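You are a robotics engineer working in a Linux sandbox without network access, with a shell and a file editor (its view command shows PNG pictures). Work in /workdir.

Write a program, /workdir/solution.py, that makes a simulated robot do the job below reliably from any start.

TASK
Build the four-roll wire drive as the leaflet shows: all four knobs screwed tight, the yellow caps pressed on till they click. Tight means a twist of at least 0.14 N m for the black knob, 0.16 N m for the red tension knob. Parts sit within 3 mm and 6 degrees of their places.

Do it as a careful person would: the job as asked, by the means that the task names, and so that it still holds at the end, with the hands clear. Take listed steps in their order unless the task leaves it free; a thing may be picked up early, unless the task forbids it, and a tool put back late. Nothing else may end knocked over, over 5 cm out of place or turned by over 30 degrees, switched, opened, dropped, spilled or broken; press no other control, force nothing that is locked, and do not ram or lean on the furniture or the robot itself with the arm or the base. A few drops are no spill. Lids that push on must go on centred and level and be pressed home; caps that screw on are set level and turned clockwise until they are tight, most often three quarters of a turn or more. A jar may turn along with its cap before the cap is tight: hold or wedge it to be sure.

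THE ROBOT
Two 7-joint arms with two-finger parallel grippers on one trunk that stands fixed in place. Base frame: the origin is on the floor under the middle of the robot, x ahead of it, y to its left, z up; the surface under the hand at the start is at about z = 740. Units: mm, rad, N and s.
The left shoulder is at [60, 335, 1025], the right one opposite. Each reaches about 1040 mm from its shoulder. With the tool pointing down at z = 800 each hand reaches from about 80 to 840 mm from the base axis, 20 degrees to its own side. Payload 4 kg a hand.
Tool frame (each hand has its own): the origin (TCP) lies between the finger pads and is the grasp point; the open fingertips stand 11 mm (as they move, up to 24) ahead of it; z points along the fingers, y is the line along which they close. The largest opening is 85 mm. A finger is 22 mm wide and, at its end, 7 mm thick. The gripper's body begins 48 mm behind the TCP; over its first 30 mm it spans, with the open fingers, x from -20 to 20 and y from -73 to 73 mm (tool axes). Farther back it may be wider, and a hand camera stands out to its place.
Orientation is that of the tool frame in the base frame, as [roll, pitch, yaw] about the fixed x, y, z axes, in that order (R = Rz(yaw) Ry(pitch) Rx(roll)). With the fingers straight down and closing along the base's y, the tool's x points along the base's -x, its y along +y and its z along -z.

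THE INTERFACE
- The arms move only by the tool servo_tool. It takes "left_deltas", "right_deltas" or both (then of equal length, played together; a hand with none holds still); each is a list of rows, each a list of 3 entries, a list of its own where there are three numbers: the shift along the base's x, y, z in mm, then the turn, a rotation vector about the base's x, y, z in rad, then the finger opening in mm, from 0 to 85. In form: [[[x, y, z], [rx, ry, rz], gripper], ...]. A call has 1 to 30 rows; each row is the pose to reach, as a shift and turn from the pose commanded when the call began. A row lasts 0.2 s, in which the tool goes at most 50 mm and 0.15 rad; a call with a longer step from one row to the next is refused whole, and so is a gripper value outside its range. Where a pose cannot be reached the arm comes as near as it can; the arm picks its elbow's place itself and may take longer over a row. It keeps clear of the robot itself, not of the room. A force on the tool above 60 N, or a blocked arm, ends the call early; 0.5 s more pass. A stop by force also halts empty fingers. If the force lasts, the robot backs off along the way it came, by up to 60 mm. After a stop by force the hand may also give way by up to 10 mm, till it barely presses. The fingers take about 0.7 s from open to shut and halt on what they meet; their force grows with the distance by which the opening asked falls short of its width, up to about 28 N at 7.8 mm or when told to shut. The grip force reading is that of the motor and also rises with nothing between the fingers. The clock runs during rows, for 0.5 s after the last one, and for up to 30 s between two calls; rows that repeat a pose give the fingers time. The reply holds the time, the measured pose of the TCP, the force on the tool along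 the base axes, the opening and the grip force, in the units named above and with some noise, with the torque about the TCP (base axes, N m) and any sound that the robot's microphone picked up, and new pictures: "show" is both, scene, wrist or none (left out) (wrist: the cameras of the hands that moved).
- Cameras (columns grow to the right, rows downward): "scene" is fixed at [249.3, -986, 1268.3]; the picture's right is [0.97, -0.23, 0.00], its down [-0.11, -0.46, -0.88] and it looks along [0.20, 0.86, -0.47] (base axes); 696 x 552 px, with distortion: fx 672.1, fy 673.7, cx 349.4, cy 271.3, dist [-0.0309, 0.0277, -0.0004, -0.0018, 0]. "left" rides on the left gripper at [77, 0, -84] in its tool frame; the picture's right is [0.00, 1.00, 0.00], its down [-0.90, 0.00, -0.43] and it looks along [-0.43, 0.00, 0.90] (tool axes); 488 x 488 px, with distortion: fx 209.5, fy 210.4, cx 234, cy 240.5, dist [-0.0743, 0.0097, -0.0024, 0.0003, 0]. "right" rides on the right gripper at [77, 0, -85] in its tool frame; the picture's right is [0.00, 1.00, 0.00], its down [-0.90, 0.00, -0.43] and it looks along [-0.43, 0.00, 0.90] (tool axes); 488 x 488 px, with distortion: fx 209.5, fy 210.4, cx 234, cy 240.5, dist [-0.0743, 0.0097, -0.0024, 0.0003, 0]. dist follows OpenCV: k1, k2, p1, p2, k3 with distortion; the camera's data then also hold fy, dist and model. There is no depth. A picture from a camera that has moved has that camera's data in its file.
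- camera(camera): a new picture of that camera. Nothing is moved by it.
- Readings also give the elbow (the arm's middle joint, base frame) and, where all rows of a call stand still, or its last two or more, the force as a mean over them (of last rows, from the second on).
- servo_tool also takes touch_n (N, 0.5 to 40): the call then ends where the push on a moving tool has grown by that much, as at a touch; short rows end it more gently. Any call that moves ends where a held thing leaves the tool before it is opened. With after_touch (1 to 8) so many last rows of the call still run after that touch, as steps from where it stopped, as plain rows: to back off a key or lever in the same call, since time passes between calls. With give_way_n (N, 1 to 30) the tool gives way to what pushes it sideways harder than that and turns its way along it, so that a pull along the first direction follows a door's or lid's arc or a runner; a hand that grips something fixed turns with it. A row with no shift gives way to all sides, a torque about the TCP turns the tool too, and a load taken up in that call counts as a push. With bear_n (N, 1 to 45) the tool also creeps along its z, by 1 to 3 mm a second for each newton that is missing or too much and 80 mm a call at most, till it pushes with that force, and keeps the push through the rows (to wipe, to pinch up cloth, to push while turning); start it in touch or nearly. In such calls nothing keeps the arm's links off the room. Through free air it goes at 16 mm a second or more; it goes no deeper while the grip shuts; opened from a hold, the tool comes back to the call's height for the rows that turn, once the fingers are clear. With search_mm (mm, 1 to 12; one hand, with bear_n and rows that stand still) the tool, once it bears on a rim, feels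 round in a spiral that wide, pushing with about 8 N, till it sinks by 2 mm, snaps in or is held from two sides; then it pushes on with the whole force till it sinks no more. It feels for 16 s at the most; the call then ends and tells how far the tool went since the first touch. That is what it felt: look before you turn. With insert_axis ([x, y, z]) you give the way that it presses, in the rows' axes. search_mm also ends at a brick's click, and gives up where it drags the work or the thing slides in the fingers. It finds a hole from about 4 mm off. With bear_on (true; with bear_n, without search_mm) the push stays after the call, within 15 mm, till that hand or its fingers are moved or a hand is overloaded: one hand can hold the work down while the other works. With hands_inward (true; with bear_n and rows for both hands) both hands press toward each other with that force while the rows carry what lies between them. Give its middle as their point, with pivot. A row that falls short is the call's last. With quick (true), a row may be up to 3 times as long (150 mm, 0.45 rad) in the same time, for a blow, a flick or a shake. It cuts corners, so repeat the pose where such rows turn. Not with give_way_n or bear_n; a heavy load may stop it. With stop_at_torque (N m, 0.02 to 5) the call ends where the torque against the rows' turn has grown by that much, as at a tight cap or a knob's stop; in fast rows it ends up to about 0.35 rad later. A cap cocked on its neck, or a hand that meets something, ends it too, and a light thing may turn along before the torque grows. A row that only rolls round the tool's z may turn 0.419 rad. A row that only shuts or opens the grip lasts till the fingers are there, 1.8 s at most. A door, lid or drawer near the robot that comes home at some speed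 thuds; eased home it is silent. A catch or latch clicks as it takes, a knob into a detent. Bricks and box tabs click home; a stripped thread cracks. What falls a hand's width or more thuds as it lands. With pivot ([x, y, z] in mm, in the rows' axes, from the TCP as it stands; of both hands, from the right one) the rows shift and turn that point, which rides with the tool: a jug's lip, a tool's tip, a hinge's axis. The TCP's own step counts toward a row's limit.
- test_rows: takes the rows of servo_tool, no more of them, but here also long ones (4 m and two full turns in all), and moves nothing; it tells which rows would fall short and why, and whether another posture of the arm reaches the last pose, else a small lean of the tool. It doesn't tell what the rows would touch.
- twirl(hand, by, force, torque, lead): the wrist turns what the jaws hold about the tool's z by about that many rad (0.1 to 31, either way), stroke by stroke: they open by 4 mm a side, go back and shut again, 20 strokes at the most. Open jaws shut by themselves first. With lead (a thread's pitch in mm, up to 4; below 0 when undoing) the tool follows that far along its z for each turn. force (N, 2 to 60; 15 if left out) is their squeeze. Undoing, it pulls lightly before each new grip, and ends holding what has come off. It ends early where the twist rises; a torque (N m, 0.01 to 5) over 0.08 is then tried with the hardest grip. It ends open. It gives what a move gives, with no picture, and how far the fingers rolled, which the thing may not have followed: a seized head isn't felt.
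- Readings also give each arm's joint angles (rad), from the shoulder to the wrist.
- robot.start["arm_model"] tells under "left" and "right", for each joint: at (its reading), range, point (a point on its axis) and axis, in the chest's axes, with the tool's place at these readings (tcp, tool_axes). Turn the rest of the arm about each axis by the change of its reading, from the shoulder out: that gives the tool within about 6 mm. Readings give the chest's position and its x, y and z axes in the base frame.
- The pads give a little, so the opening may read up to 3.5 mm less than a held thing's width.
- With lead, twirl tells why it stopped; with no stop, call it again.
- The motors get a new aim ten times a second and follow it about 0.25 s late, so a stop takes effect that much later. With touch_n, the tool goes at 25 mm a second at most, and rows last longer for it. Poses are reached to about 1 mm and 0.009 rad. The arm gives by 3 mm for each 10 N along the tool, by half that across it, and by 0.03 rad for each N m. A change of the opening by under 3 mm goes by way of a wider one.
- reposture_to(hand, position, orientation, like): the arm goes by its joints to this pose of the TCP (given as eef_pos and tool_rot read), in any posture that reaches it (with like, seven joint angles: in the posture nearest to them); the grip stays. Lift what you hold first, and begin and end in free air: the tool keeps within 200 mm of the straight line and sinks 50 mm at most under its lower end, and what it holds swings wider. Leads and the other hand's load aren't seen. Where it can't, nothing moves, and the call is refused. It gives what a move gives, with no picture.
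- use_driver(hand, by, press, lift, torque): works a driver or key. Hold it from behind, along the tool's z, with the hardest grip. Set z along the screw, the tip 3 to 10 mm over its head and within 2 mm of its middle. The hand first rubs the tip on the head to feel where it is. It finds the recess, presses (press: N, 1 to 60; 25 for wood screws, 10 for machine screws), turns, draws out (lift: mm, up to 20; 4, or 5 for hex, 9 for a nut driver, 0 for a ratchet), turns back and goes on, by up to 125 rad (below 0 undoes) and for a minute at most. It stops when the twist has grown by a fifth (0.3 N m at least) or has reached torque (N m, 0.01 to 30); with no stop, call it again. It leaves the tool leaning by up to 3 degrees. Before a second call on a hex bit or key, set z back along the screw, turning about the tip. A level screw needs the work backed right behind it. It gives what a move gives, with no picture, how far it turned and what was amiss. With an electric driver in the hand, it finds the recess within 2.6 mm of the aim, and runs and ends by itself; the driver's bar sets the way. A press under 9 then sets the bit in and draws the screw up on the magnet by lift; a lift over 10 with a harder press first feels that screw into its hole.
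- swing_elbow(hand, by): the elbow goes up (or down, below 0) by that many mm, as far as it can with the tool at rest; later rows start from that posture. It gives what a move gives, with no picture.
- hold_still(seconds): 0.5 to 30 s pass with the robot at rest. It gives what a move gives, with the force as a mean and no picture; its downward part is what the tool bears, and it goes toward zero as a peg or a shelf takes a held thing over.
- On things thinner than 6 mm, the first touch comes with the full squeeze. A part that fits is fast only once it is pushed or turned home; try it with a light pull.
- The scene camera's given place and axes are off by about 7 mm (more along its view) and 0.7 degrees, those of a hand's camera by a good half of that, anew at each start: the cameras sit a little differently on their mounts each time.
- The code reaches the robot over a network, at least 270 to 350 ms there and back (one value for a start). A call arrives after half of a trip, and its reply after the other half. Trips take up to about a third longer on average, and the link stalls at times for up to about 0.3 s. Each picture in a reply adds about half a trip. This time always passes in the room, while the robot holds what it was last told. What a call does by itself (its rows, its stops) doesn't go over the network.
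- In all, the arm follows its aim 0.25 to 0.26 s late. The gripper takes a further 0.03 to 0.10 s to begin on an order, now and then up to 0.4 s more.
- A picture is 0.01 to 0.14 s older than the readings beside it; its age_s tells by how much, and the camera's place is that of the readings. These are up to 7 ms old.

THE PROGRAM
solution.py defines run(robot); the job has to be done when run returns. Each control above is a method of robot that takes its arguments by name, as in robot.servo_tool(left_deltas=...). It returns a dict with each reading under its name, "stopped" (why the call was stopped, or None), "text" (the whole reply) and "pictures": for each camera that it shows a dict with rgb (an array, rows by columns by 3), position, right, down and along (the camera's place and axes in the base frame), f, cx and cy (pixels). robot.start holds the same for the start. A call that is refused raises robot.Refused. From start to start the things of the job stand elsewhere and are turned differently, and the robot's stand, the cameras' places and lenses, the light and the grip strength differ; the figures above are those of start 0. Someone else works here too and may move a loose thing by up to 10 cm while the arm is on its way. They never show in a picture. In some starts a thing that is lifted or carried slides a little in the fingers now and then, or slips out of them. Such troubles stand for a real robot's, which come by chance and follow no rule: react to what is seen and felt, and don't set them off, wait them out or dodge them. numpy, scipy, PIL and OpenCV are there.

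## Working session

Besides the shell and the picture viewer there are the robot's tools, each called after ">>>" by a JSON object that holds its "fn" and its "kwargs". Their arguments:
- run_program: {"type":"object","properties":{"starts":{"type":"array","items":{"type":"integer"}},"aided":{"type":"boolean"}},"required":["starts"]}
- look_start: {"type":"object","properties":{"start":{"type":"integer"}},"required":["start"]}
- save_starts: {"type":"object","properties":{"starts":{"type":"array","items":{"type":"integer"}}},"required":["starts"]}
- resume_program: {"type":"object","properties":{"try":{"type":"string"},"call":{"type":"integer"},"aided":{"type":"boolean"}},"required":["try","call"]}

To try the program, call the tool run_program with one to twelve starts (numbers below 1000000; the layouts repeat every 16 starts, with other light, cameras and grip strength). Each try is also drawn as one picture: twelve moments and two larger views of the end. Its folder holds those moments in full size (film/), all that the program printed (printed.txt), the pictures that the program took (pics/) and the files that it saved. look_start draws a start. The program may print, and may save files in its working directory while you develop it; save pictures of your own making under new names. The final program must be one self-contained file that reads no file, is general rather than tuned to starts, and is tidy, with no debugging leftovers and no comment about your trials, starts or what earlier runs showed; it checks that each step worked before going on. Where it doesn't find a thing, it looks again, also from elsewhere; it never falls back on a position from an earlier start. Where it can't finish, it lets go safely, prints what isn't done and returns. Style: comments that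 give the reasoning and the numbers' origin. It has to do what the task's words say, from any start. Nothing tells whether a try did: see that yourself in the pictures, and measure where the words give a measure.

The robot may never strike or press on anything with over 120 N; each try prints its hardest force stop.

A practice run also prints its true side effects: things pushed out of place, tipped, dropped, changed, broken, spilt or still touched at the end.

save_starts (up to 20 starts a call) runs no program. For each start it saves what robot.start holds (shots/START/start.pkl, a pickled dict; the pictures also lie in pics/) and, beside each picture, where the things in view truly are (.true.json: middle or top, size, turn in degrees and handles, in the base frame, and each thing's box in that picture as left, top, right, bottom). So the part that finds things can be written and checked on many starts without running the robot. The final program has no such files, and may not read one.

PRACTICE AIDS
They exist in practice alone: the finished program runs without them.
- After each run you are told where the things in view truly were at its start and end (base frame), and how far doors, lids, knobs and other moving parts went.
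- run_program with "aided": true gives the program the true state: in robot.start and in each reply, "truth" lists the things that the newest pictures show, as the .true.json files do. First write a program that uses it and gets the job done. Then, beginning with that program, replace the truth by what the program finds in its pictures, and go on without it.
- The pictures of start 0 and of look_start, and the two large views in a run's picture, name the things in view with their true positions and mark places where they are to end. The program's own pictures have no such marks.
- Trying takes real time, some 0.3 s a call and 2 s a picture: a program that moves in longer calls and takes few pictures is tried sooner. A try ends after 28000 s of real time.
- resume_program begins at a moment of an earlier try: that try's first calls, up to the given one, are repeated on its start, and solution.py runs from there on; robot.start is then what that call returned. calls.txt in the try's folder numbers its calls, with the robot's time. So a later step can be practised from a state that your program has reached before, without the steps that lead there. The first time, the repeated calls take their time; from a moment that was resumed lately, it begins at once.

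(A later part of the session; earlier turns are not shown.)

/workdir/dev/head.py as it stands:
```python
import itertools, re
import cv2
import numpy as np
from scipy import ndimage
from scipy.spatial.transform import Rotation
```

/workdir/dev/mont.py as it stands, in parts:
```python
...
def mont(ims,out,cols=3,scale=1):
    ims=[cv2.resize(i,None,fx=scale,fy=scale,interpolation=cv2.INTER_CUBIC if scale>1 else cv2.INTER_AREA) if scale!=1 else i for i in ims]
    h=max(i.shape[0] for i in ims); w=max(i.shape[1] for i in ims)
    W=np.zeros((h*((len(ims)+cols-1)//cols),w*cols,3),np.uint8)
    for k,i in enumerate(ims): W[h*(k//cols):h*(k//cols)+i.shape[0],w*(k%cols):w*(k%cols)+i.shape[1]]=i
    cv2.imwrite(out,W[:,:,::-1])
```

```bash
cd /workdir && cat dev/fitplate.py && cat dev/lib0.py && cat dev/mont.py
```

```text
exec(open('head.py').read()); exec(open('src/10_geometry.py').read())
import pickle,sys
from mont import mont
class V:
    def __init__(s,p,pose=None):
        s.p=p; s.given=pose_of(p['position'],Rotation.from_matrix(np.column_stack([p['right'],p['down'],p['along']])).as_matrix()) if pose is None else pose
        s.im=p['rgb'].astype(np.float32); s.pose=s.given; s.k=np.zeros(4)
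    def project(s,X):
        c=apply(inverse(s.pose),X); z=np.maximum(c[:,2],1); x=c[:,0]/z; y=c[:,1]/z; r=x*x+y*y; k1,k2,p1,p2,k3=s.p['dist']; k1=k1+s.k[3]*0.01
        f=1+r*(k1+r*(k2+r*k3))
        return np.c_[(s.p['f']+s.k[0])*(x*f+2*p1*x*y+p2*(r+2*x*x))+s.p['cx']+s.k[1],(s.p['fy']+s.k[0])*(y*f+p1*(r+2*y*y)+2*p2*x*y)+s.p['cy']+s.k[2]]
def edges(solids,T,v,crease=False):
    eye=apply(inverse(T),v.pose[:3,3]); I=[]; o=0; S=[]
    for s in solids:
        fr=(s.normals@eye>s.offsets)[s.faces]; sil=fr[:,0]!=fr[:,1]
        i=np.nonzero(sil|(fr.all(1)&s.sharp&crease))[0]
        for q in solids:
            if q is not s and len(i):
                t=q.entry(eye,s.points[i]); i=i[(t>0.995)&((t>9)|(q.colour!=s.colour))]
        I.append(i+o); o+=len(s.points); S.append(sil[i])
    I=np.concatenate(I); S=np.concatenate(S)
    X=apply(T,np.vstack([s.points for s in solids])[I]); t=np.vstack([s.tangents for s in solids])[I]@T[:3,:3].T; ow=np.vstack([s.outward for s in solids])[I]@T[:3,:3].T
    uv=v.project(X); d=v.project(X+t*.1)-uv; n=unit(d)[:,::-1]*[1,-1]; n*=np.sign(np.sum(n*(v.project(X+ow*.1)-uv),1))[:,None]
    ok=(uv[:,0]>6)&(uv[:,0]<481)&(uv[:,1]>6)&(uv[:,1]<268)&(apply(inverse(v.pose),X)[:,2]>15)
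    return I[ok],uv[ok],n[ok],S[ok]
def search(v,uv,n,reach):
    s=np.arange(-reach-1,reach+1.01,0.5); P=(uv[:,None]+n[:,None]*s[None,:,None]).astype(np.float32)
    c=cv2.remap(v.im,P[...,0],P[...,1],cv2.INTER_CUBIC); d=c[:,2:]-c[:,:-2]
    d=d-0.6*d.mean(2,keepdims=True)
    g=np.linalg.norm(d,axis=2); s=s[1:-1]
    k=1+np.argmax((g*np.exp(-0.5*(s/reach)**2))[:,1:-1]*((g[:,1:-1]>=g[:,2:])&(g[:,1:-1]>=g[:,:-2])),1); a=np.arange(len(k))
    sub=np.clip(0.5*(g[a,k-1]-g[a,k+1])/np.minimum(g[a,k-1]-2*g[a,k]+g[a,k+1],-1e-6),-.5,.5)
    return s[k]+sub*.5,np.clip(g[a,k]/15,0,1)
def bundle(views,build,par,free,reaches,crease=False,verbose=True):
    def state(par):
        M=pose_of([par['m'+k] for k in 'xyz'],turn(np.array([par['r'+k] for k in 'xyz'])/100))
        for v in views: v.pose=v.given@M; v.k=np.array([par.get(k,0) for k in ('f','cx','cy','k1')])
        return build(par)
    for reach in reaches:
        solids,T=state(par); obs=[]
        for v in views:
            I,uv,n,S=edges(solids,T,v,crease); r,w=search(v,uv,n,reach); obs.append((I,uv+n*r[:,None],n,w,S))
        def res(par):
            solids,T=state(par); X=apply(T,np.vstack([s.points for s in solids]))
            return np.concatenate([np.sum((v.project(X[I])-t)*n,1)+par.get('dil',0)*S for v,(I,t,n,w,S) in zip(views,obs)])
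        r0=res(par); J=np.column_stack([(res({**par,k:par[k]+1e-5})-r0)/1e-5 for k in free]); w0=np.concatenate([o[3] for o in obs]); d=np.zeros(len(free))
        for it in range(8):
            w=w0/(1+((r0+J@d)/(reach*0.15))**2); H=J.T@(J*w[:,None])+1e-3*np.eye(len(free)); d=-np.linalg.solve(H,J.T@(w*r0))
        for k,x in zip(free,d): par[k]+=x
    r=r0+J@d
    if verbose:
        print({k:round(float(par[k]),2) for k in free},'med',np.median(abs(r)).round(3))
        o=0; out=[]
        for v,(I,t,n,w_,S) in zip(views,obs):
            ww=w[o:o+len(I)]; out.append(np.linalg.lstsq(n*ww[:,None]**.5,r[o:o+len(I)]*ww**.5,rcond=None)[0].round(2).tolist()); o+=len(I)
        print('per view px shift',out)
    return state(par)
def draw(v,solids,T,sc=3,box=None,crease=False):
    I,uv,n,S=edges(solids,T,v,crease); im=cv2.resize(v.p['rgb'],None,fx=sc,fy=sc,interpolation=cv2.INTER_CUBIC)
    for u in (uv+.5)*sc-.5: cv2.circle(im,(int(round(u[0])),int(round(u[1]))),1,(0,255,0),-1)
    return im if box is None else im[box[1]*sc:box[3]*sc,box[0]*sc:box[2]*sc]
def plate(p):
    S=[block(p['W'],p['L'],-p['th'],0,'blue',spacing=4.1)]
    for sg in (1,-1):
        S+=[block(p['sw'],p['sl'],0,p['sh'],'s',(p['sx'],sg*p['sy']))]
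        S+=[lathe([(0,p['gr']),(p['gh']-1,p['gr']),(p['gh'],p['gr']-1)],'s',(p['gx'],sg*p['gy'])),lathe([(p['gh'],3),(p['gt']-1.5,3),(p['gt'],1.8)],'s',(p['gx'],sg*p['gy']))]
        S+=[lathe([(0,p['pr']),(p['vh']-3,p['pr']),(p['vh'],2.2)],'s',(p['vx'],sg*p['vy']))]
        S+=[lathe([(0,p['pr']),(p['dh']-1,p['pr']),(p['dh'],3.2)],'s',(p['dx'],sg*p['dy'])),lathe([(p['dh'],3),(p['dt']-1.5,3),(p['dt'],1.8)],'s',(p['dx'],sg*p['dy']))]
        for k in ('b1','b2'): S+=[lathe([(0,4),(3,4)],'s',(p[k],sg*p['by']),12)]
    S+=[block(p['sw'],p['ml'],0,p['sh'],'s',(p['sx'],0)),lathe([(0,p['pr']),(p['ph']-3,p['pr']),(p['ph'],2.2)],'s',(p['px'],0))]
    return S,pose_of([p['x'],p['y'],p['z']],turn(np.array([p['tx'],p['ty'],p['yaw']])/100))
if __name__=='__main__':
    L=pickle.load(open('../runs/003_start0/shots.pkl','rb'))
    par=dict(x=485,y=-60.5,z=798,yaw=0,tx=0,ty=0,mx=0,my=0,mz=0,rx=0,ry=0,rz=0,W=116,L=244,th=6,sw=19,sl=21,ml=30,sh=6,sx=10.5,sy=81,gr=5,gh=24,gt=36,gx=-8.5,gy=43,pr=4,vh=18,vx=31,vy=13,dh=14,dt=28,dx=31,dy=103,b1=51,b2=-49,by=108,ph=16,px=-23.5,dil=0,f=0,cx=0,cy=0,k1=0)
    views=[V(p) for p in L[:10]]
    base='x y z yaw mx my mz rx ry rz W L'.split()
    bundle(views,plate,par,base,[8,5,3])
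    allp=[k for k in par if k not in('f','cx','cy','k1','th','tx','ty')]
    bundle(views,plate,par,allp,[4,3,2])
    views=[V(p) for p in L[:20]]
    solids,T=bundle(views,plate,par,allp,[8,6,4,3,2])
    pickle.dump(par,open('plate0.pkl','wb'))
    mont([draw(views[i],solids,T,2,(44,20,444,280)) for i in (1,6,11,12)],'../pics/a.png',2)
    bundle(views,plate,par,allp+['f','cx','cy','k1','tx','ty'],[2,2])
import numpy as np, cv2, pickle, time
from scipy.spatial.transform import Rotation as Rot
def unit(v):
    v=np.asarray(v,float); return v/np.linalg.norm(v)
def down(yaw=0.0):
    return Rot.from_euler('z',yaw).as_matrix()@np.diag([-1.,1,-1])
def frame(z,x):
    z=unit(z); x=np.asarray(x,float); x=unit(x-z*(x@z)); return np.column_stack([x,np.cross(z,x),z])
class Bot:
    def __init__(s,robot):
        s.r=robot; s.last=robot.start; s.grip={'left':85,'right':85}; s.log=[]
    def pose(s,h):
        return np.array(s.last[h+'_eef_pos'],float),Rot.from_euler('xyz',s.last[h+'_tool_rot']).as_matrix()
    def rows(s,h,rows,**k):
        s.last=s.r.servo_tool(**{h+'_deltas':rows},**k)
        pass
        return s.last
    def move(s,h,p=None,R=None,g=None,v=40,w=0.13,hold=0,**k):
        p0,R0=s.pose(h)
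        if g is not None: s.grip[h]=g
        d=np.zeros(3) if p is None else np.asarray(p,float)-p0
        rv=np.zeros(3) if R is None else Rot.from_matrix(R@R0.T).as_rotvec()
        n=int(max(1,np.ceil(np.linalg.norm(d)/v),np.ceil(np.linalg.norm(rv)/w)))
        rows=[[(d*i/n).tolist(),(rv*i/n).tolist(),s.grip[h]] for i in range(1,n+1)]
        rows+=[rows[-1]]*hold
        return s.rows(h,rows,**k)
    def shot(s,c,tag=''):
        r=s.r.camera(camera=c)
        p=dict(r['pictures'][c]); p['tag']=tag; p['cam']=c
        p['reply']={k:v for k,v in r.items() if k!='pictures'}
        p['last']={k:v for k,v in s.last.items() if k!='pictures'}
        s.log.append(p); return p
    def save(s):
        pickle.dump(s.log,open('shots.pkl','wb'))
def K(p): return np.array([[p['f'],0,p['cx']],[0,p.get('fy',p['f']),p['cy']],[0,0,1.]])
def axes(p): return np.column_stack([p['right'],p['down'],p['along']])
def rays(p,uv):
    n=cv2.undistortPoints(np.asarray(uv,float).reshape(-1,1,2),K(p),np.asarray(p['dist'],float)).reshape(-1,2)
    return np.c_[n,np.ones(len(n))]@axes(p).T
def onplane(p,uv,z):
    d=rays(p,uv); return p['position']+d*((z-p['position'][2])/d[:,2])[:,None]
def proj(p,X):
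    X=np.asarray(X,float).reshape(-1,3); c=(X-p['position'])@axes(p)
    return cv2.projectPoints(c,np.zeros(3),np.zeros(3),K(p),np.asarray(p['dist'],float))[0].reshape(-1,2)
def tri(obs):
    A=np.zeros((3,3)); b=np.zeros(3)
    for p,uv in obs:
        d=unit(rays(p,uv)[0]); M=np.eye(3)-np.outer(d,d); A+=M; b+=M@p['position']
    return np.linalg.solve(A,b)
import sys,pickle,numpy as np,cv2
def mont(ims,out,cols=3,scale=1):
    ims=[cv2.resize(i,None,fx=scale,fy=scale,interpolation=cv2.INTER_CUBIC if scale>1 else cv2.INTER_AREA) if scale!=1 else i for i in ims]
    h=max(i.shape[0] for i in ims); w=max(i.shape[1] for i in ims)
    W=np.zeros((h*((len(ims)+cols-1)//cols),w*cols,3),np.uint8)
    for k,i in enumerate(ims): W[h*(k//cols):h*(k//cols)+i.shape[0],w*(k%cols):w*(k%cols)+i.shape[1]]=i
    cv2.imwrite(out,W[:,:,::-1])
```

View /workdir/start0/pics/000_scene.png

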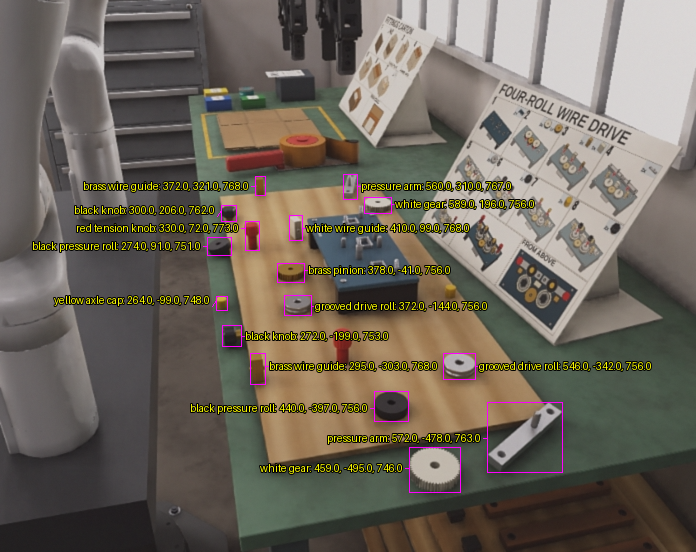

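```bash
cd /workdir && cat dev/ex3.py dev/ex4.py dev/ex5.py; cat show_truth.py; cat dev/fit2.py
```

```text
def tilt(yaw,pitch=0,roll=0): return Rot.from_euler('ZYX',[yaw,-pitch,roll]).as_matrix()@down(0)
def run(robot):
    t0=time.time()
    st=robot.start; C=[]
    for c in ('left','right'):
        p=st['pictures'][c]; im=cv2.GaussianBlur(p['rgb'].astype(np.float32),(0,0),1)+4
        m=((np.log(im[...,2]/im[...,0])>0.25)&(im[...,2]>im[...,1]*1.05)&(im[...,2]>50)).astype(np.uint8)
        n,lab,stt,_=cv2.connectedComponentsWithStats(m); k=1+np.argmax(stt[1:,4])
        v,u=np.nonzero(lab==k); P=onplane(p,np.c_[u,v],798)
        r=cv2.minAreaRect(P[:,:2].astype(np.float32)); C.append((abs(max(r[1])-244),r[0]))
    cx,cy=min(C)[1]
    b=Bot(robot); cmd={h:b.pose(h) for h in ('left','right')}; log=[]
    def go(tag,show=True,hold=2,**goal):
        D={h:(np.array(g[0],float)-cmd[h][0],Rot.from_matrix(g[1]@cmd[h][1].T).as_rotvec()) for h,g in goal.items()}
        n=int(max(max(2,np.ceil(1.5*np.linalg.norm(d)/48),np.ceil(1.5*np.linalg.norm(r)/0.145)) for d,r in D.values()))
        s=np.arange(1,n+1)/n; s=np.r_[s*s*(3-2*s),[1]*hold]
        r=robot.servo_tool(**{h+'_deltas':[[(d*k).tolist(),(rv*k).tolist(),85] for k in s] for h,(d,rv) in D.items()},**({'show':'wrist'} if show else {}))
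        b.last=r
        for h,g in goal.items():
            cmd[h]=(np.array(g[0],float),g[1]); q,Q=b.pose(h)
            print(r['clock'],round(time.time()-t0),tag,h,(q-g[0]).round(1),(Rot.from_matrix(Q@g[1].T).as_rotvec()*1000).round(0),r[h+'_joint angles'],[l for l in r['text'].split('\n') if 'reach' in l],r['stopped'],file=out)
            if np.linalg.norm(q-g[0])>5: cmd[h]=(q,Q)
        if show: r['tag']=tag; log.append(r)
    out=open('log.txt','w')
    for dx,dy in ((-30,330),(100,380),(100,170),(-30,170)):
        go('survey',left=([cx+dx,cy+dy,990],tilt(-0.0)),right=([cx+dx,cy-dy,990],tilt(0)))
    for h,o,sg in (('right','left',-1),('left','right',1)):
        go('park',show=False,hold=0,**{o:([400,-sg*400+cy/2,1000],tilt(-0.8))})
        for yaw,pitch,roll,dist in ((0,0.25,0.3,170),(0,0,-0.35,170),(-1.5,0,0,190),(-3.0,-0.1,0,170)):
            R=tilt(yaw,pitch,roll); cam=np.array([cx,cy,798.])-R@np.array([-0.15,0,1])*dist
            go('cal',**{h:(cam-R@np.array([77,0,-85.]),R)})
        go('up',show=False,hold=0,**{h:([cx-50,cy,980],tilt(-1.5))})
    pickle.dump(log,open('shots.pkl','wb')); out.close()
def tilt(yaw,pitch=0,roll=0): return Rot.from_euler('ZYX',[yaw,-pitch,roll]).as_matrix()@down(0)
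def tip(g): return 11+np.sqrt(57.5**2-(g/2-5.5)**2)-44
def run(robot):
    b=Bot(robot); out=open('log.txt','w'); log=[]
    known=set(k for k in robot.start)
    def rep(h,tag,goal=None):
        r=b.last; q,Q=b.pose(h)
        extra=[l for l in r['text'].split('\n') if l.split(':')[0] not in known and 'allow a turn' not in l]
        print(r['clock'],h[0],tag,q.round(1) if goal is None else ('err',(q-goal).round(1).tolist()),'F',r[h+'_ft_force'],'T',r[h+'_wrist_torque'],'g',r[h+'_finger_gap'],r[h+'_finger_force'],r['stopped'] or '',extra or '',[k for k in r if k not in known and 'allow' not in k] or '',file=out,flush=True)
        if r.get('pictures'): r['tag']=tag; log.append(r)
    def mv(h,p=None,R=None,g=None,tag='mv',**k):
        b.move(h,p,R,g,**k)
        if tag!='mv' or b.last['stopped'] or 'reach' in b.last['text']: rep(h,tag,None if p is None else np.array(p,float))
    def fine(h,p,R,**k):
        mv(h,p,R,tag='f0',hold=1); mv(h,p,R,tag='f1',hold=1,**k)
    O=np.array([485,-60,800.])
    def pick(h,xy,z,w,yaw,clear,tag):
        R=tilt(yaw); zz=z+clear+tip(w)
        mv(h,[*xy,905],R,min(85,w+14)); mv(h,[*xy,zz+50],R,show='wrist',tag='pre '+tag)
        mv(h,[*xy,zz],R,v=15,tag='down'); mv(h,g=0,tag='shut'); mv(h,[*xy,905],R)
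        return clear+tip(w)
    def over(h,xy,yaw,off,z,tag):
        R=tilt(yaw); mv(h,O+[*xy,105],R); fine(h,O+[*xy,z+off],R,show='wrist'); log[-1]['tag']='held '+tag; return R
    def release(h,w,tag):
        mv(h,g=w+7,tag='open'); p,R=b.pose(h); mv(h,[p[0],p[1],905],R,tag='placed '+tag,show='wrist')
    def park(h):
        sg=1 if h=='left' else -1
        mv(h,[400,sg*400-50,950],tilt(sg*1.57))
    H=np.pi/2
    park('left'); park('right'); h='right'
    off=pick(h,(459,-495.2),740,51,-H,3,'gear'); R=over(h,(-10.35,-45),-H,off,38,'gear')
    for d in ([.5,0,0],)*3+([-.5,0,0],)*3+([0,.5,0],)*3+([0,-.5,0],)*3:
        b.rows(h,[[d,[0,0,0],0]]*2); rep(h,f'step{d}')
    mv(h,O+[-10.35,-45,off-2],R,v=4,touch_n=8,tag='insert'); b.rows(h,[[[0,0,0],[0,0,0],0]]*2); rep(h,'still'); release(h,51,'gear'); park(h); h='left'
    off=pick(h,(589,196),750,51,H,3,'gear'); R=over(h,(-10.35,45),H,off,38,'gear')
    mv(h,O+[-10.35,45,off-2],R,v=4,touch_n=8,tag='insert'); release(h,51,'gear')
    off=pick(h,(378,-41),750,41,np.pi-.1,3,'pinion'); R=over(h,(-24,0),H,off,22,'pinion')
    mv(h,O+[-24,0,off-2],R,v=4,touch_n=8,tag='insert'); release(h,41,'pinion')
    off=pick(h,(410,99),750,13,np.radians(102),18,'wguide'); R=over(h,(10.1,0),H,off,16,'wguide')
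    mv(h,O+[10.1,0,off-2],R,v=4,touch_n=8,tag='insert'); b.rows(h,[[[0,0,0],[0,0,0],0]]*6,bear_n=12); rep(h,'bear',O+[10.1,0,off]); release(h,13,'wguide')
    off=pick(h,(560,310),750,19,np.radians(71),3,'arm'); R=over(h,(30.5,58.5),H,off,30,'arm')
    mv(h,O+[30.5,58.5,off-2],R,v=4,touch_n=8,tag='insert'); b.rows(h,[[[0,0,0],[0,0,0],0]]*6,bear_n=12); rep(h,'bear',O+[30.5,58.5,off]); release(h,16,'arm')
    off=pick(h,(372,-144),750,40,np.pi-.1,3,'roll'); R=over(h,(-10.35,45),H,off,40,'roll')
    mv(h,O+[-10.35,45,12+off-2],R,v=4,touch_n=8,tag='insert'); release(h,40,'roll'); park(h); h='right'
    off=pick(h,(440.3,-397),750,40,-3.1,3,'proll'); R=over(h,(30.5,45),-3.1,off,40,'proll')
    mv(h,O+[30.5,45,12+off-2],R,v=4,touch_n=8,tag='insert'); release(h,40,'proll')
    off=pick(h,(264,-99),740,16,-3.1,5,'cap'); R=over(h,(30.5,45),-3.1,off,40,'cap')
    mv(h,O+[30.5,45,24+off-2],R,v=4,touch_n=5,tag='insert'); b.rows(h,[[[0,0,0],[0,0,0],0]]*8,bear_n=25); rep(h,'bear',O+[30.5,45,24+off]); release(h,16,'cap'); park(h); h='left'
    for xy,w,cl,to,z0,zt,tag,tq in (((300,206),27,10,(-10.35,45),24,33.5,'knob',0.2),((330,72),23,30,(30.5,104),12,23.5,'red',0.22)):
        off=pick(h,xy,750,w,H,cl,tag); R=over(h,to,H,off,zt+6,tag); G=O+[*to,z0+off]
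        mv(h,G,R,v=4,touch_n=5,tag='insert'); b.rows(h,[[[0,0,0],[0,0,0],0]]*4,bear_n=8); rep(h,'bear',G)
        for i in range(2):
            b.last=robot.twirl(hand=h,by=25,force=15,torque=tq,lead=1.0); rep(h,'twirl',G)
        release(h,w,tag)
    pickle.dump(log,open('shots.pkl','wb'))
def tilt(yaw,pitch=0,roll=0): return Rot.from_euler('ZYX',[yaw,-pitch,roll]).as_matrix()@down(0)
def tip(g): return 11+np.sqrt(57.5**2-(g/2-5.5)**2)-44
def run(robot):
    b=Bot(robot); t0=time.time(); out=open('log.txt','w'); log=[]
    known=set(k for k in robot.start)
    def rep(h,tag,goal=None):
        r=b.last; q,Q=b.pose(h)
        extra=[l for l in r['text'].split('\n') if l.split(':')[0] not in known and 'mean force' not in l]
        print(r['clock'],round(time.time()-t0),h[0],tag,q.round(1) if goal is None else ('err',(q-goal).round(1).tolist()),'F',r[h+'_ft_force'],'T',r[h+'_wrist_torque'],'g',r[h+'_finger_gap'],r[h+'_finger_force'],extra or '','yaw',r[h+'_tool_rot'][2],'j',r[h+'_joint angles'][2::4],file=out,flush=True)
        if r.get('pictures'): r['tag']=tag; log.append(r)
    def mv(h,p=None,R=None,g=None,tag='mv',**k):
        b.move(h,p,R,g,**k)
        if tag!='mv' or b.last['stopped'] or 'reach' in b.last['text']: rep(h,tag,None if p is None else np.array(p,float))
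    def fine(h,p,R,**k):
        mv(h,p,R,tag='f0',hold=1); mv(h,p,R,tag='f1',hold=1,**k)
    O=np.array([485,-60,800.])
    def pick(h,xy,z,w,yaw,clear,tag):
        R=tilt(yaw); zz=z+clear+tip(w)
        mv(h,[*xy,905],R,min(85,w+14)); mv(h,[*xy,zz+50],R,show='wrist',tag='pre '+tag)
        mv(h,[*xy,zz],R,v=15,tag='down'); mv(h,g=0,tag='shut'); mv(h,[*xy,905],R)
        return clear+tip(w)
    def over(h,xy,yaw,off,z,tag):
        R=tilt(yaw); mv(h,O+[*xy,105],R); fine(h,O+[*xy,z+off],R,show='wrist'); log[-1]['tag']='held '+tag; return R
    def release(h,w,tag):
        mv(h,g=w+7,tag='open'); p,R=b.pose(h); mv(h,[p[0],p[1],905],R,tag='placed '+tag,show='wrist')
    def park(h):
        sg=1 if h=='left' else -1
        mv(h,[400,sg*400-50,950],tilt(sg*1.57))
    H=np.pi/2
    park('right'); h='left'
    print(robot.test_rows(left_deltas=[[[0,0,-200],[0,0,1.5],85],[[400,0,-200],[0,0,3],85],[[0,0,-200],[0,0,6],85],[[0,-600,-100],[0,0,3],85]]),file=out)
    print(robot.test_rows(left_deltas=[[[0,0,-200],[0,0,1.5],85]]),file=out)
    black=abs(robot.start['pictures']['scene']['position'][0]-249.3)<0.05
    def seat(R,G,tag):
        mv(h,G-[0,0,2],R,v=4,touch_n=10,tag='insert'); b.rows(h,[[[0,0,0],[0,0,0],0]]*3,bear_n=10,search_mm=4); rep(h,'search',G)
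    if black:
        off=pick(h,(589,196),750,51,H,3,'gear'); R=over(h,(-10.35+3,45),H,off,38,'gear'); seat(R,O+[-10.35+3,45,off],'gear'); release(h,51,'gear')
        off=pick(h,(372,-144),750,40,H,3,'roll'); R=over(h,(-10.35,45),H,off,40,'roll'); seat(R,O+[-10.35,45,12+off],'roll'); release(h,40,'roll')
        xy,w,cl,to,z0,zt,tag,tq=((300,206),27,10,(-10.35,45),24,33.5,'knob',0.2)
    else:
        off=pick(h,(560,310),750,19,np.radians(71),3,'arm'); R=over(h,(30.5,58.5),H,off,30,'arm'); seat(R,O+[30.5,58.5,off],'arm'); release(h,17,'arm')
        xy,w,cl,to,z0,zt,tag,tq=((330,72),23,30,(30.5,104),12,23.5,'red',0.22)
    mv(h,R=tilt(3))
    off=pick(h,xy,750,w,4.9,cl,tag); R=over(h,to,4.9,off,zt+6,tag); G=O+[*to,z0+off]
    mv(h,G,R,v=4,touch_n=5,tag='insert'); b.rows(h,[[[0,0,0],[0,0,0],0]]*4,bear_n=8); rep(h,'bear',G)
    b.rows(h,[[[0,0,0],[0,0,-0.41*i],0] for i in range(1,13)],bear_n=6); rep(h,'first',G)
    b.rows(h,[[[0,0,0],[0,0,0],w+8]]+[[[0,0,0],[0,0,0.41*i],w+8] for i in range(1,13)]); rep(h,'back',G)
    for k in range(10):
        g=w-4.5
        rows=[[[0,0,0],[0,0,0],g]]+[[[0,0,-0.08*i*(k%2)],[0,0,-0.41*i],g] for i in range(1,13)]
        b.rows(h,rows,stop_at_torque=0.1); rep(h,'stroke',G); st=b.last['stopped']
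        a=(4.9-(b.last['left_tool_rot'][2]+np.pi)+.3)%(2*np.pi)-.3; n=int(np.ceil(abs(a)/0.41))
        b.rows(h,[[[0,0,0],[0,0,0],w+8]]+[[[0,0,0],[0,0,a*i/n],w+8] for i in range(1,n+1)],**({'quick':True} if k==2 else {})); rep(h,'back',G)
        print([(t['centre'],t['yaw']) for t in b.last.get('truth',[]) if 'knob' in t['name'] and t['centre'][2]>800],file=out)
        if st and k>3: break
    for k in range(2):
        b.rows(h,[[[0,0,0],[0,0,0],0]]+[[[0,0,0],[0,0,-0.04*i],0] for i in range(1,29)],stop_at_torque=0.2); rep(h,'tighten',G)
        b.last=robot.hold_still(seconds=0.5); rep(h,'still',G)
        b.rows(h,[[[0,0,0],[0,0,0],w+8]]); rep(h,'open',G)
    b.last=robot.twirl(hand=h,by=3,force=15,torque=tq,lead=1.25); rep(h,'twirl',G)
    release(h,w,tag)
    pickle.dump(log,open('shots.pkl','wb'))
import json,sys,glob
for s in sys.argv[1:]:
    seen={}
    for c in ('scene','right','left'):
        d=json.load(open(f'shots/{s}/pics/000_{c}.true.json'))
        for k in d:
            if k not in('things','time_s'): print(k,d[k])
        for t in d['things']:
            seen[(t['name'],tuple(t['centre']))]=t
    print('start',s)
    for k in sorted(seen):
        t=seen[k]; print('  ',{a:b for a,b in t.items() if a!='box'})
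from fitplate import *
L=pickle.load(open('../runs/003_start0/shots.pkl','rb'))
par=pickle.load(open('plate0.pkl','rb')); par.update(sy=82,sl=21.5,dt=23,b1=52,b2=-51,by=112,th=8)
views=[V(p) for p in L[:20]]
allp=[k for k in par if k not in('f','cx','cy','k1','th','tx','ty')]
bundle(views,plate,par,allp,[4,3,2,2])
pickle.dump(par,open('plate1.pkl','wb'))
cam={k:par[k] for k in 'mx my mz rx ry rz'.split()}
def P(p): return pose_of([p['x'],p['y'],p['z']],turn(np.array([p['tx'],p['ty'],0])/100)@turn(EZ*np.radians(p['yaw']))@p.get('R0',np.eye(3)))
ims=[]
def go(name,idx,build,init,free,reaches=(8,5,3,2,2),crease=True):
    q={**cam,'tx':0,'ty':0,'yaw':0,**init}; vs=[V(L[i]) for i in idx]; print(name)
    S,T=bundle(vs,lambda p:(build(p),P(p)),q,free.split(),reaches,crease)
    for v in vs[-2:]:
        u=v.project(apply(T,[[0,0,12]]))[0].astype(int); u=np.clip(u,80,400)
        ims.append(draw(v,S,T,2,(u[0]-65,u[1]-65,u[0]+65,u[1]+65),crease))
go('proll',(23,25,24),lambda p:[lathe([(0,p['r']),(p['h'],p['r'])],'k',n=48)],dict(x=440,y=-397,z=750,r=20,h=12),'x y z r h tx ty')
go('gear',(26,28,27),lambda p:[lathe([(0,p['r']),(p['h'],p['r'])],'k',n=48)],dict(x=459,y=-495,z=740,r=25,h=12),'x y z r h tx ty')
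go('arm',(29,30,31),lambda p:[block(p['l'],p['w'],0,p['h'],'s',spacing=2.1),lathe([(p['h'],p['r']),(p['t']-3,p['r']),(p['t'],2.2)],'p',(p['a'],0))],dict(x=574,y=-477,z=746.5,yaw=-151,tx=7,ty=-14,l=112,w=19,h=12,r=4,t=34,a=-14),'x y z yaw tx ty l w h r t a',(14,10,8,5,3,2,2))
go('red',(32,33,34),lambda p:[lathe([(0,p['r']),(p['h'],p['r'])],'r'),lathe([(p['h'],p['R']-1),(p['h']+1,p['R']),(p['t']-1,p['R']),(p['t'],p['R']-1)],'r')],dict(x=409,y=-291,z=750,r=8,h=28,R=11,t=46),'x y z r h R t',(14,10,8,5,3,2,2))
go('guide',(35,36),lambda p:[block(p['l'],p['w'],0,p['h'],'s',spacing=2.1)],dict(x=295,y=-303,z=750,yaw=177,l=15,w=13,h=36),'x y yaw l w h')
go('knob',(37,38,39,40,41),lambda p:[lathe([(0,p['r']),(p['h'],p['r'])],'r'),lathe([(p['h'],p['R']-2),(p['h']+2,p['R']),(p['t']-2,p['R']),(p['t'],p['R']-2)],'k',n=6)],dict(x=284,y=-199,z=753,R0=turn(-EY*np.pi/2)@turn(EZ*np.pi/2),r=7,h=8,R=14,t=24),'x y z yaw r h R t')
mont(ims,'../pics/a.png',6)
for s in (4,10):
  for r in pickle.load(open(f'../runs/004_start{s}/shots.pkl','rb'))[3:8]:
    p=r['pictures']['right']; T=pose_of(r['right_eef_pos'],Rotation.from_euler('xyz',r['right_tool_rot']).as_matrix()); M=inverse(T)@V(p).given
    print(M[:3,3].round(2),rotvec_of(M[:3,:3]).round(4))
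```

```bash
cd /workdir/dev && python3 -c "
import pickle,numpy as np
from mont import mont
L=pickle.load(open('../runs/004_start13/shots.pkl','rb'))
ims=[]
for r in L:
    print(r['tag'],list(r['pictures']),np.round(r['left_eef_pos']),np.round(r['right_eef_pos']))
    for c,p in r['pictures'].items():
        if c!='scene': ims.append(p['rgb'])
print([k for k in L[0]]); print({k:v for k,v in L[0]['pictures']['left'].items() if k!='rgb'}); print(L[0]['truth'][:2]); print(L[0]['text'][:1500])
mont(ims[:16],'../pics/a.png',4,0.8)
"
```

```text
survey ['right', 'left'] [548. 270. 990.] [ 547. -389.  990.]
survey ['right', 'left'] [677. 321. 990.] [ 677. -440.  990.]
survey ['right', 'left'] [679. 111. 989.] [ 677. -229.  990.]
survey ['right', 'left'] [550. 111. 991.] [ 547. -230.  990.]
cal ['right'] [ 399.  370. 1000.] [607. -83. 891.]
cal ['right'] [ 399.  370. 1000.] [629. -31. 878.]
cal ['right'] [ 399.  370. 1000.] [ 582. -108.  903.]
cal ['right'] [ 399.  370. 1000.] [519. -68. 877.]
cal ['left'] [607. -85. 888.] [ 401. -430.  999.]
cal ['left'] [629. -30. 877.] [ 401. -430.  999.]
cal ['left'] [599. -77. 892.] [ 401. -430. 1000.]
cal ['left'] [598. -77. 893.] [ 401. -430. 1000.]
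['stopped', 'text', 'clock', 'left_eef_pos', 'left_tool_rot', 'left_ft_force', 'left_mean force', 'left_wrist_torque', 'left_finger_gap', 'left_finger_force', 'left_joint angles', 'left_elbow', 'right_eef_pos', 'right_tool_rot', 'right_ft_force', 'right_mean force', 'right_wrist_torque', 'right_finger_gap', 'right_finger_force', 'right_joint angles', 'right_elbow', "left joints allow a turn about the tool's z of", "right joints allow a turn about the tool's z of", 'chest position', 'chest axes', 'truth', 'pictures', 'tag']
{'position': array([ 470.6,  270.6, 1074.8]), 'right': array([-5.e-04,  1.e+00,  1.e-04]), 'down': array([9.032e-01, 5.000e-04, 4.292e-01]), 'along': array([ 4.292e-01,  3.000e-04, -9.032e-01]), 'f': 209.5, 'cx': 234.0, 'cy': 240.5, 'fy': 210.4, 'dist': array([-0.0743,  0.0097, -0.0024,  0.0003,  0.    ]), 'model': 'radial', 'age_s': 0.024}
[{'name': 'brass pinion', 'centre': [458.0, -62.0, 756.0], 'size': [41.0, 41.0, 12.0], 'yaw': 93.0, 'tilt': 0, 'foot_top_z': [750.0, 762.0]}, {'name': 'white wire guide', 'centre': [397.0, 208.0, 768.0], 'size': [24.0, 13.0, 36.0], 'yaw': -105.0, 'tilt': 0, 'foot_top_z': [750.0, 786.0]}]
clock: 3.0
left_eef_pos: [547.8, 270.5, 990.1]
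left_tool_rot: [3.141, 0.0, -3.142]
left_ft_force: [1.0, 0.0, -1.2]
left_mean force: [-0.1, 0.01, -0.04]
left_wrist_torque: [-0.01, 0.01, -0.04]
left_finger_gap: 85.3
left_finger_force: 0.1
left_joint angles: [-0.108, 0.508, -0.367, 1.403, 0.183, 1.264, 2.869]
left_elbow: [261.7, 358.1, 1393.8]
right_eef_pos: [547.0, -389.1, 990.0]
right_tool_rot: [-3.141, 0.0, -3.142]
right_ft_force: [0.8, 0.3, 0.2]
right_mean force: [-0.12, -0.01, 0.1]
right_wrist_torque: [-0.01, 0.0, 0.0]
right_finger_gap: 85.2
right_finger_force: 0.0
right_joint angles: [-0.529, 0.569, -0.684, 1.4, 0.361, 1.299, 2.965]
right_elbow: [249.8, -447.2, 1382.7]
left joints allow a turn about the tool's z of: [0.873, -6.283]
right joints allow a turn about the tool's z of: [6.283, -0.698]
chest position: [0.0, 0.0, 1024.8]
chest axes: [[1.0, 0.0, 0.0], [0.0, 1.0, 0.0], [0.0, 0.0, 1.0]]
```

View /workdir/pics/a.png

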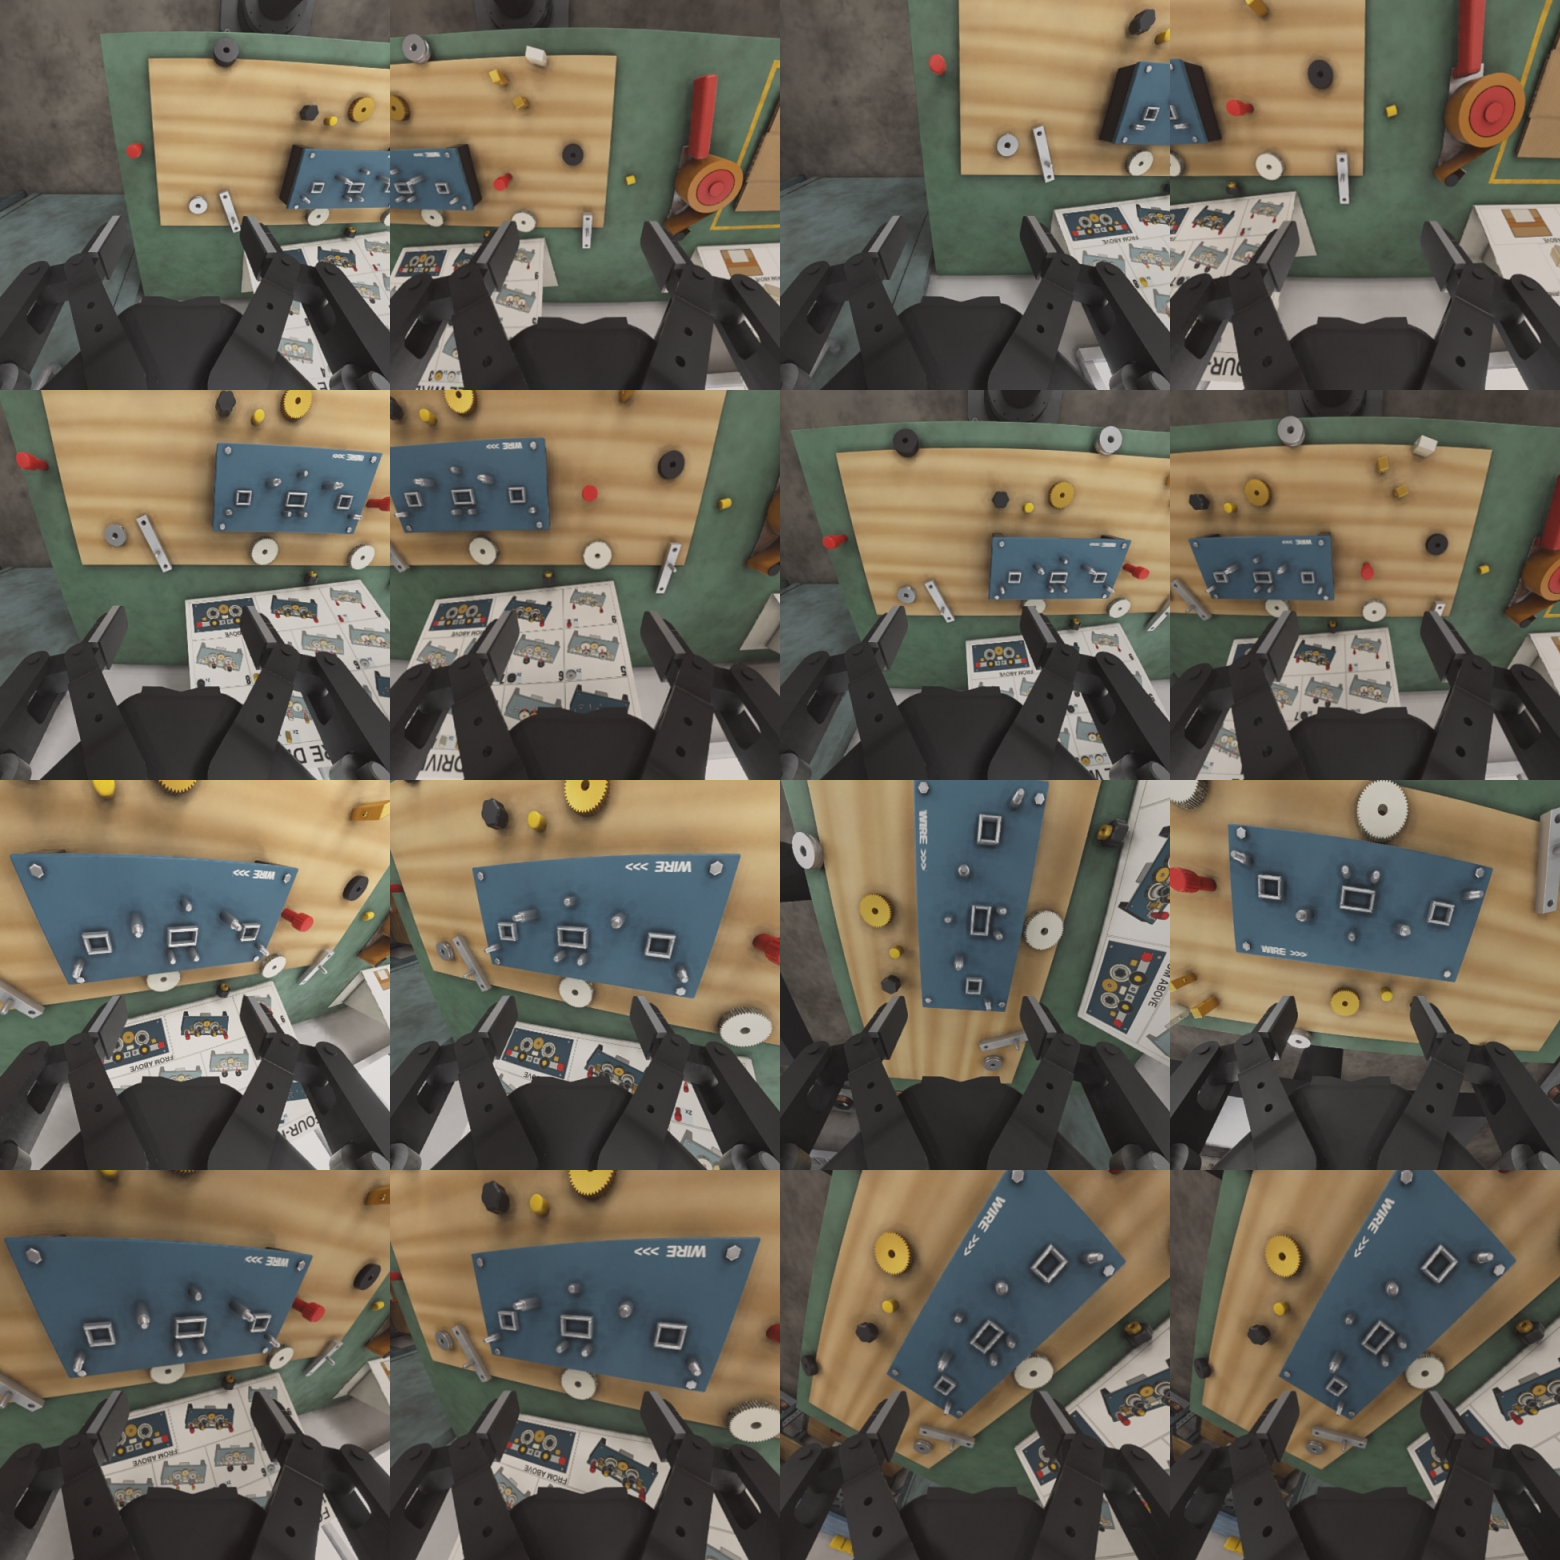

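```bash
cd /workdir && df -h . | tail -1; du -sh runs/*; ls runs/005_start0 runs/005_start0/film; ls runs/005_start0/pics | head -12; ls runs/004_start4/pics | head -20; head -5 runs/005_start0/calls.txt | cut -c1-200; python3 -c "
import pickle
print({k:round(float(v),2) for k,v in pickle.load(open('dev/plate1.pkl','rb')).items()})
s=pickle.load(open('shots/0/start.pkl','rb'))
for j in s['arm_model']['left']['joints'] if 'joints' in s['arm_model']['left'] else s['arm_model']['left']: print(j)
"; python3 --version; python3 -c "import scipy,cv2,numpy;print(scipy.__version__,cv2.__version__,numpy.__version__)"
```

```text
/dev/vda        252G  1.7G   80G   3% /
21M	runs/002_start0
52M	runs/003_start0
21M	runs/004_start10
21M	runs/004_start13
21M	runs/004_start15
21M	runs/004_start4
35M	runs/005_start0
34M	runs/005_start16
14M	runs/006_start0
11M	runs/006_start32
runs/005_start0:
calls.txt
film
film.png
log.txt
pics
printed.txt
shots.pkl
solution.py

runs/005_start0/film:
00_0s.png
01_20s.png
02_42s.png
03_59s.png
04_78s.png
05_93s.png
06_122s.png
07_148s.png
08_174s.png
09_207s.png
10_365s.png
11_502s.png
000_left.json
000_left.png
000_right.json
000_right.png
000_scene.json
000_scene.png
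005_right.json
005_right.png
013_right.json
013_right.png
033_right.json
033_right.png
000_left.json
000_left.png
000_right.json
000_right.png
000_scene.json
000_scene.png
001_left.json
001_left.png
001_right.json
001_right.png
002_left.json
002_left.png
002_right.json
002_right.png
004_left.json
004_left.png
004_right.json
004_right.png
005_left.json
005_left.png
1 3.3 s servo_tool
2 6.8 s servo_tool
3 8.5 s servo_tool
4 10.0 s servo_tool
5 11.8 s servo_tool
{'x': 485.05, 'y': -59.98, 'z': 799.56, 'yaw': 0.04, 'tx': 0.0, 'ty': 0.0, 'mx': 0.62, 'my': -0.42, 'mz': -5.76, 'rx': -0.74, 'ry': 0.25, 'rz': -0.06, 'W': 119.21, 'L': 248.91, 'th': 8.0, 'sw': 19.5, 'sl': 21.65, 'ml': 30.41, 'sh': 6.63, 'sx': 10.07, 'sy': 81.98, 'gr': 5.03, 'gh': 24.22, 'gt': 33.62, 'gx': -10.36, 'gy': 45.01, 'pr': 4.06, 'vh': 18.57, 'vx': 30.44, 'vy': 12.95, 'dh': 12.13, 'dt': 23.49, 'dx': 30.56, 'dy': 104.09, 'b1': 52.52, 'b2': -50.02, 'by': 110.36, 'ph': 16.68, 'px': -23.99, 'dil': -0.28, 'f': 0.0, 'cx': 0.0, 'cy': 0.0, 'k1': 0.0}
at
range
point
axis
slides
tcp
tool_axes
Python 3.13.15
1.16.1 4.12.0 2.3.5
```

```bash
cd /workdir/dev && python3 -c "
import cv2,glob
from mont import mont
fs=sorted(glob.glob('../runs/005_start0/film/*'))
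ims=[cv2.imread(f)[:,:,::-1] for f in fs]
print([i.shape for i in ims])
mont([ims[i] for i in (1,2,5,6)],'../pics/a.png',2,1)
"
```

```text
[(400, 640, 3), (400, 640, 3), (400, 640, 3), (400, 640, 3), (400, 640, 3), (400, 640, 3), (400, 640, 3), (400, 640, 3), (400, 640, 3), (400, 640, 3), (400, 640, 3), (400, 640, 3)]
```

View /workdir/pics/a.png

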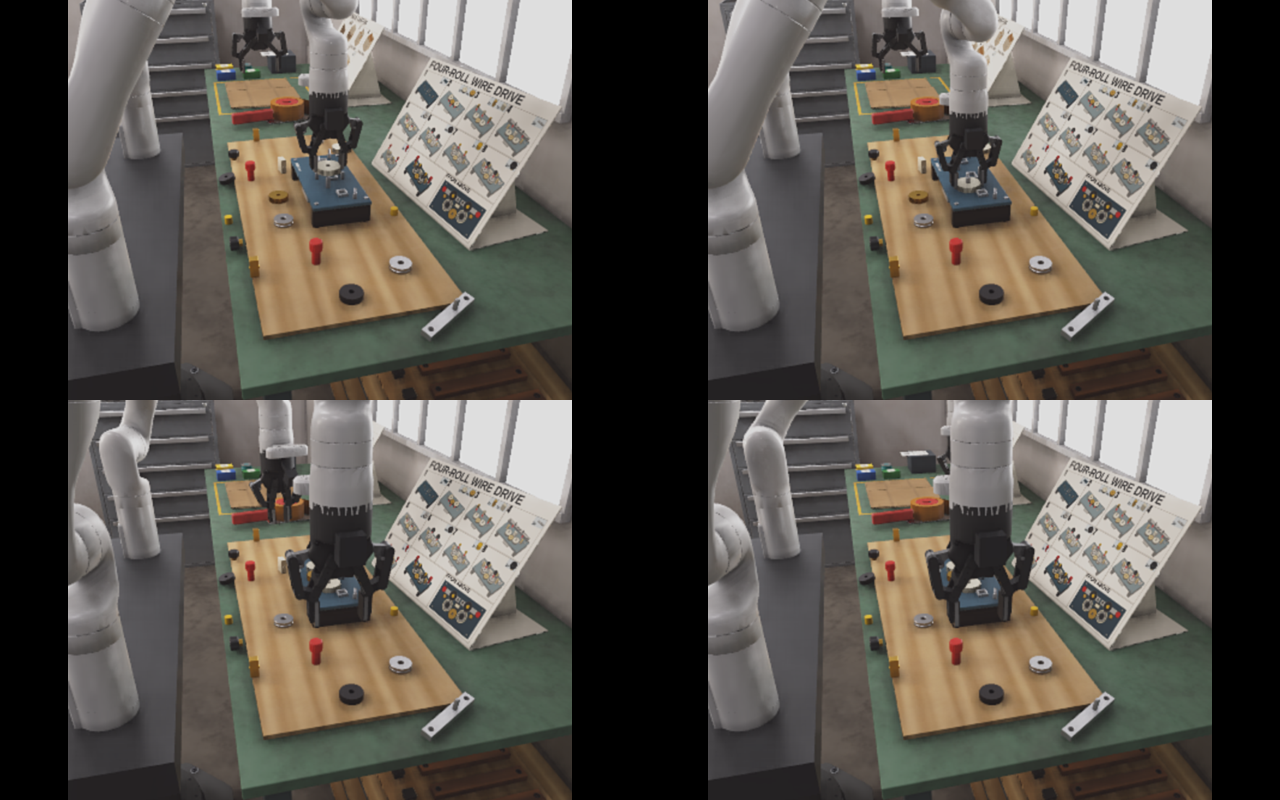

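```bash
cd /workdir && python3 -c "
import pickle,numpy as np
s=pickle.load(open('shots/0/start.pkl','rb'))
for h in ('left','right'):
  for k,v in s['arm_model'][h].items(): print(h,k,v)
"; cd dev; python3 -c "
import cv2,glob
from mont import mont
fs=sorted(glob.glob('../runs/00[356]_start0/film/*'))
ims=[cv2.imread(f)[:300,150:500,::-1] for f in fs]
mont(ims[1:36:2],'../pics/a.png',6,0.8)
"
```

```text
left at [-0.0466, 0.28344, -0.61715, 1.52018, 0.16511, 1.39085, 2.55987]
left range [[-3.05433, 3.05433], [-2.19911, 2.19911], [-3.05433, 3.05433], [0.03491, 2.53073], [-3.05433, 3.05433], [-2.04204, 2.04204], [-3.05433, 3.05433]]
left point [[60.0, 330.0, -128.4], [59.8, 335.4, 0.0], [118.2, 344.5, 202.0], [173.7, 341.9, 405.0], [341.8, 223.9, 368.7], [428.8, 166.5, 349.7], [428.6, 166.4, 182.3]]
left axis [[0.0, 0.0, -1.0], [-0.0466, 0.9989, 0.0], [0.2793, 0.013, 0.9601], [0.5171, 0.8405, -0.1618], [0.8222, -0.5403, -0.1791], [0.5492, 0.8357, -0.0001], [-0.0001, 0.0, -1.0]]
left slides [False, False, False, False, False, False, False]
left tcp [428.6, 166.3, 40.2]
left tool_axes [[-1.0, -0.0004, 0.0001], [-0.0004, 1.0, 0.0], [-0.0001, 0.0, -1.0]]
right at [0.0384, 0.2892, -0.56409, 1.37113, 0.15324, 1.52455, 2.5515]
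right range [[-3.05433, 3.05433], [-2.19911, 2.19911], [-3.05433, 3.05433], [0.03491, 2.53073], [-3.05433, 3.05433], [-2.04204, 2.04204], [-3.05433, 3.05433]]
right point [[60.0, -330.0, -128.4], [60.2, -335.4, 0.0], [120.4, -339.4, 201.6], [176.9, -331.9, 404.3], [346.4, -210.7, 395.6], [434.2, -151.6, 390.7], [434.1, -151.5, 223.2]]
right axis [[0.0, 0.0, 1.0], [-0.0383, 0.9993, 0.0], [-0.285, -0.0109, -0.9585], [-0.5444, 0.8249, 0.1525], [-0.8298, -0.5562, 0.0462], [-0.5568, 0.8307, 0.0], [0.0, 0.0, 1.0]]
right slides [False, False, False, False, False, False, False]
right tcp [434.1, -151.5, 81.2]
right tool_axes [[-1.0, -0.0004, 0.0], [-0.0004, 1.0, 0.0], [0.0, 0.0, -1.0]]
```

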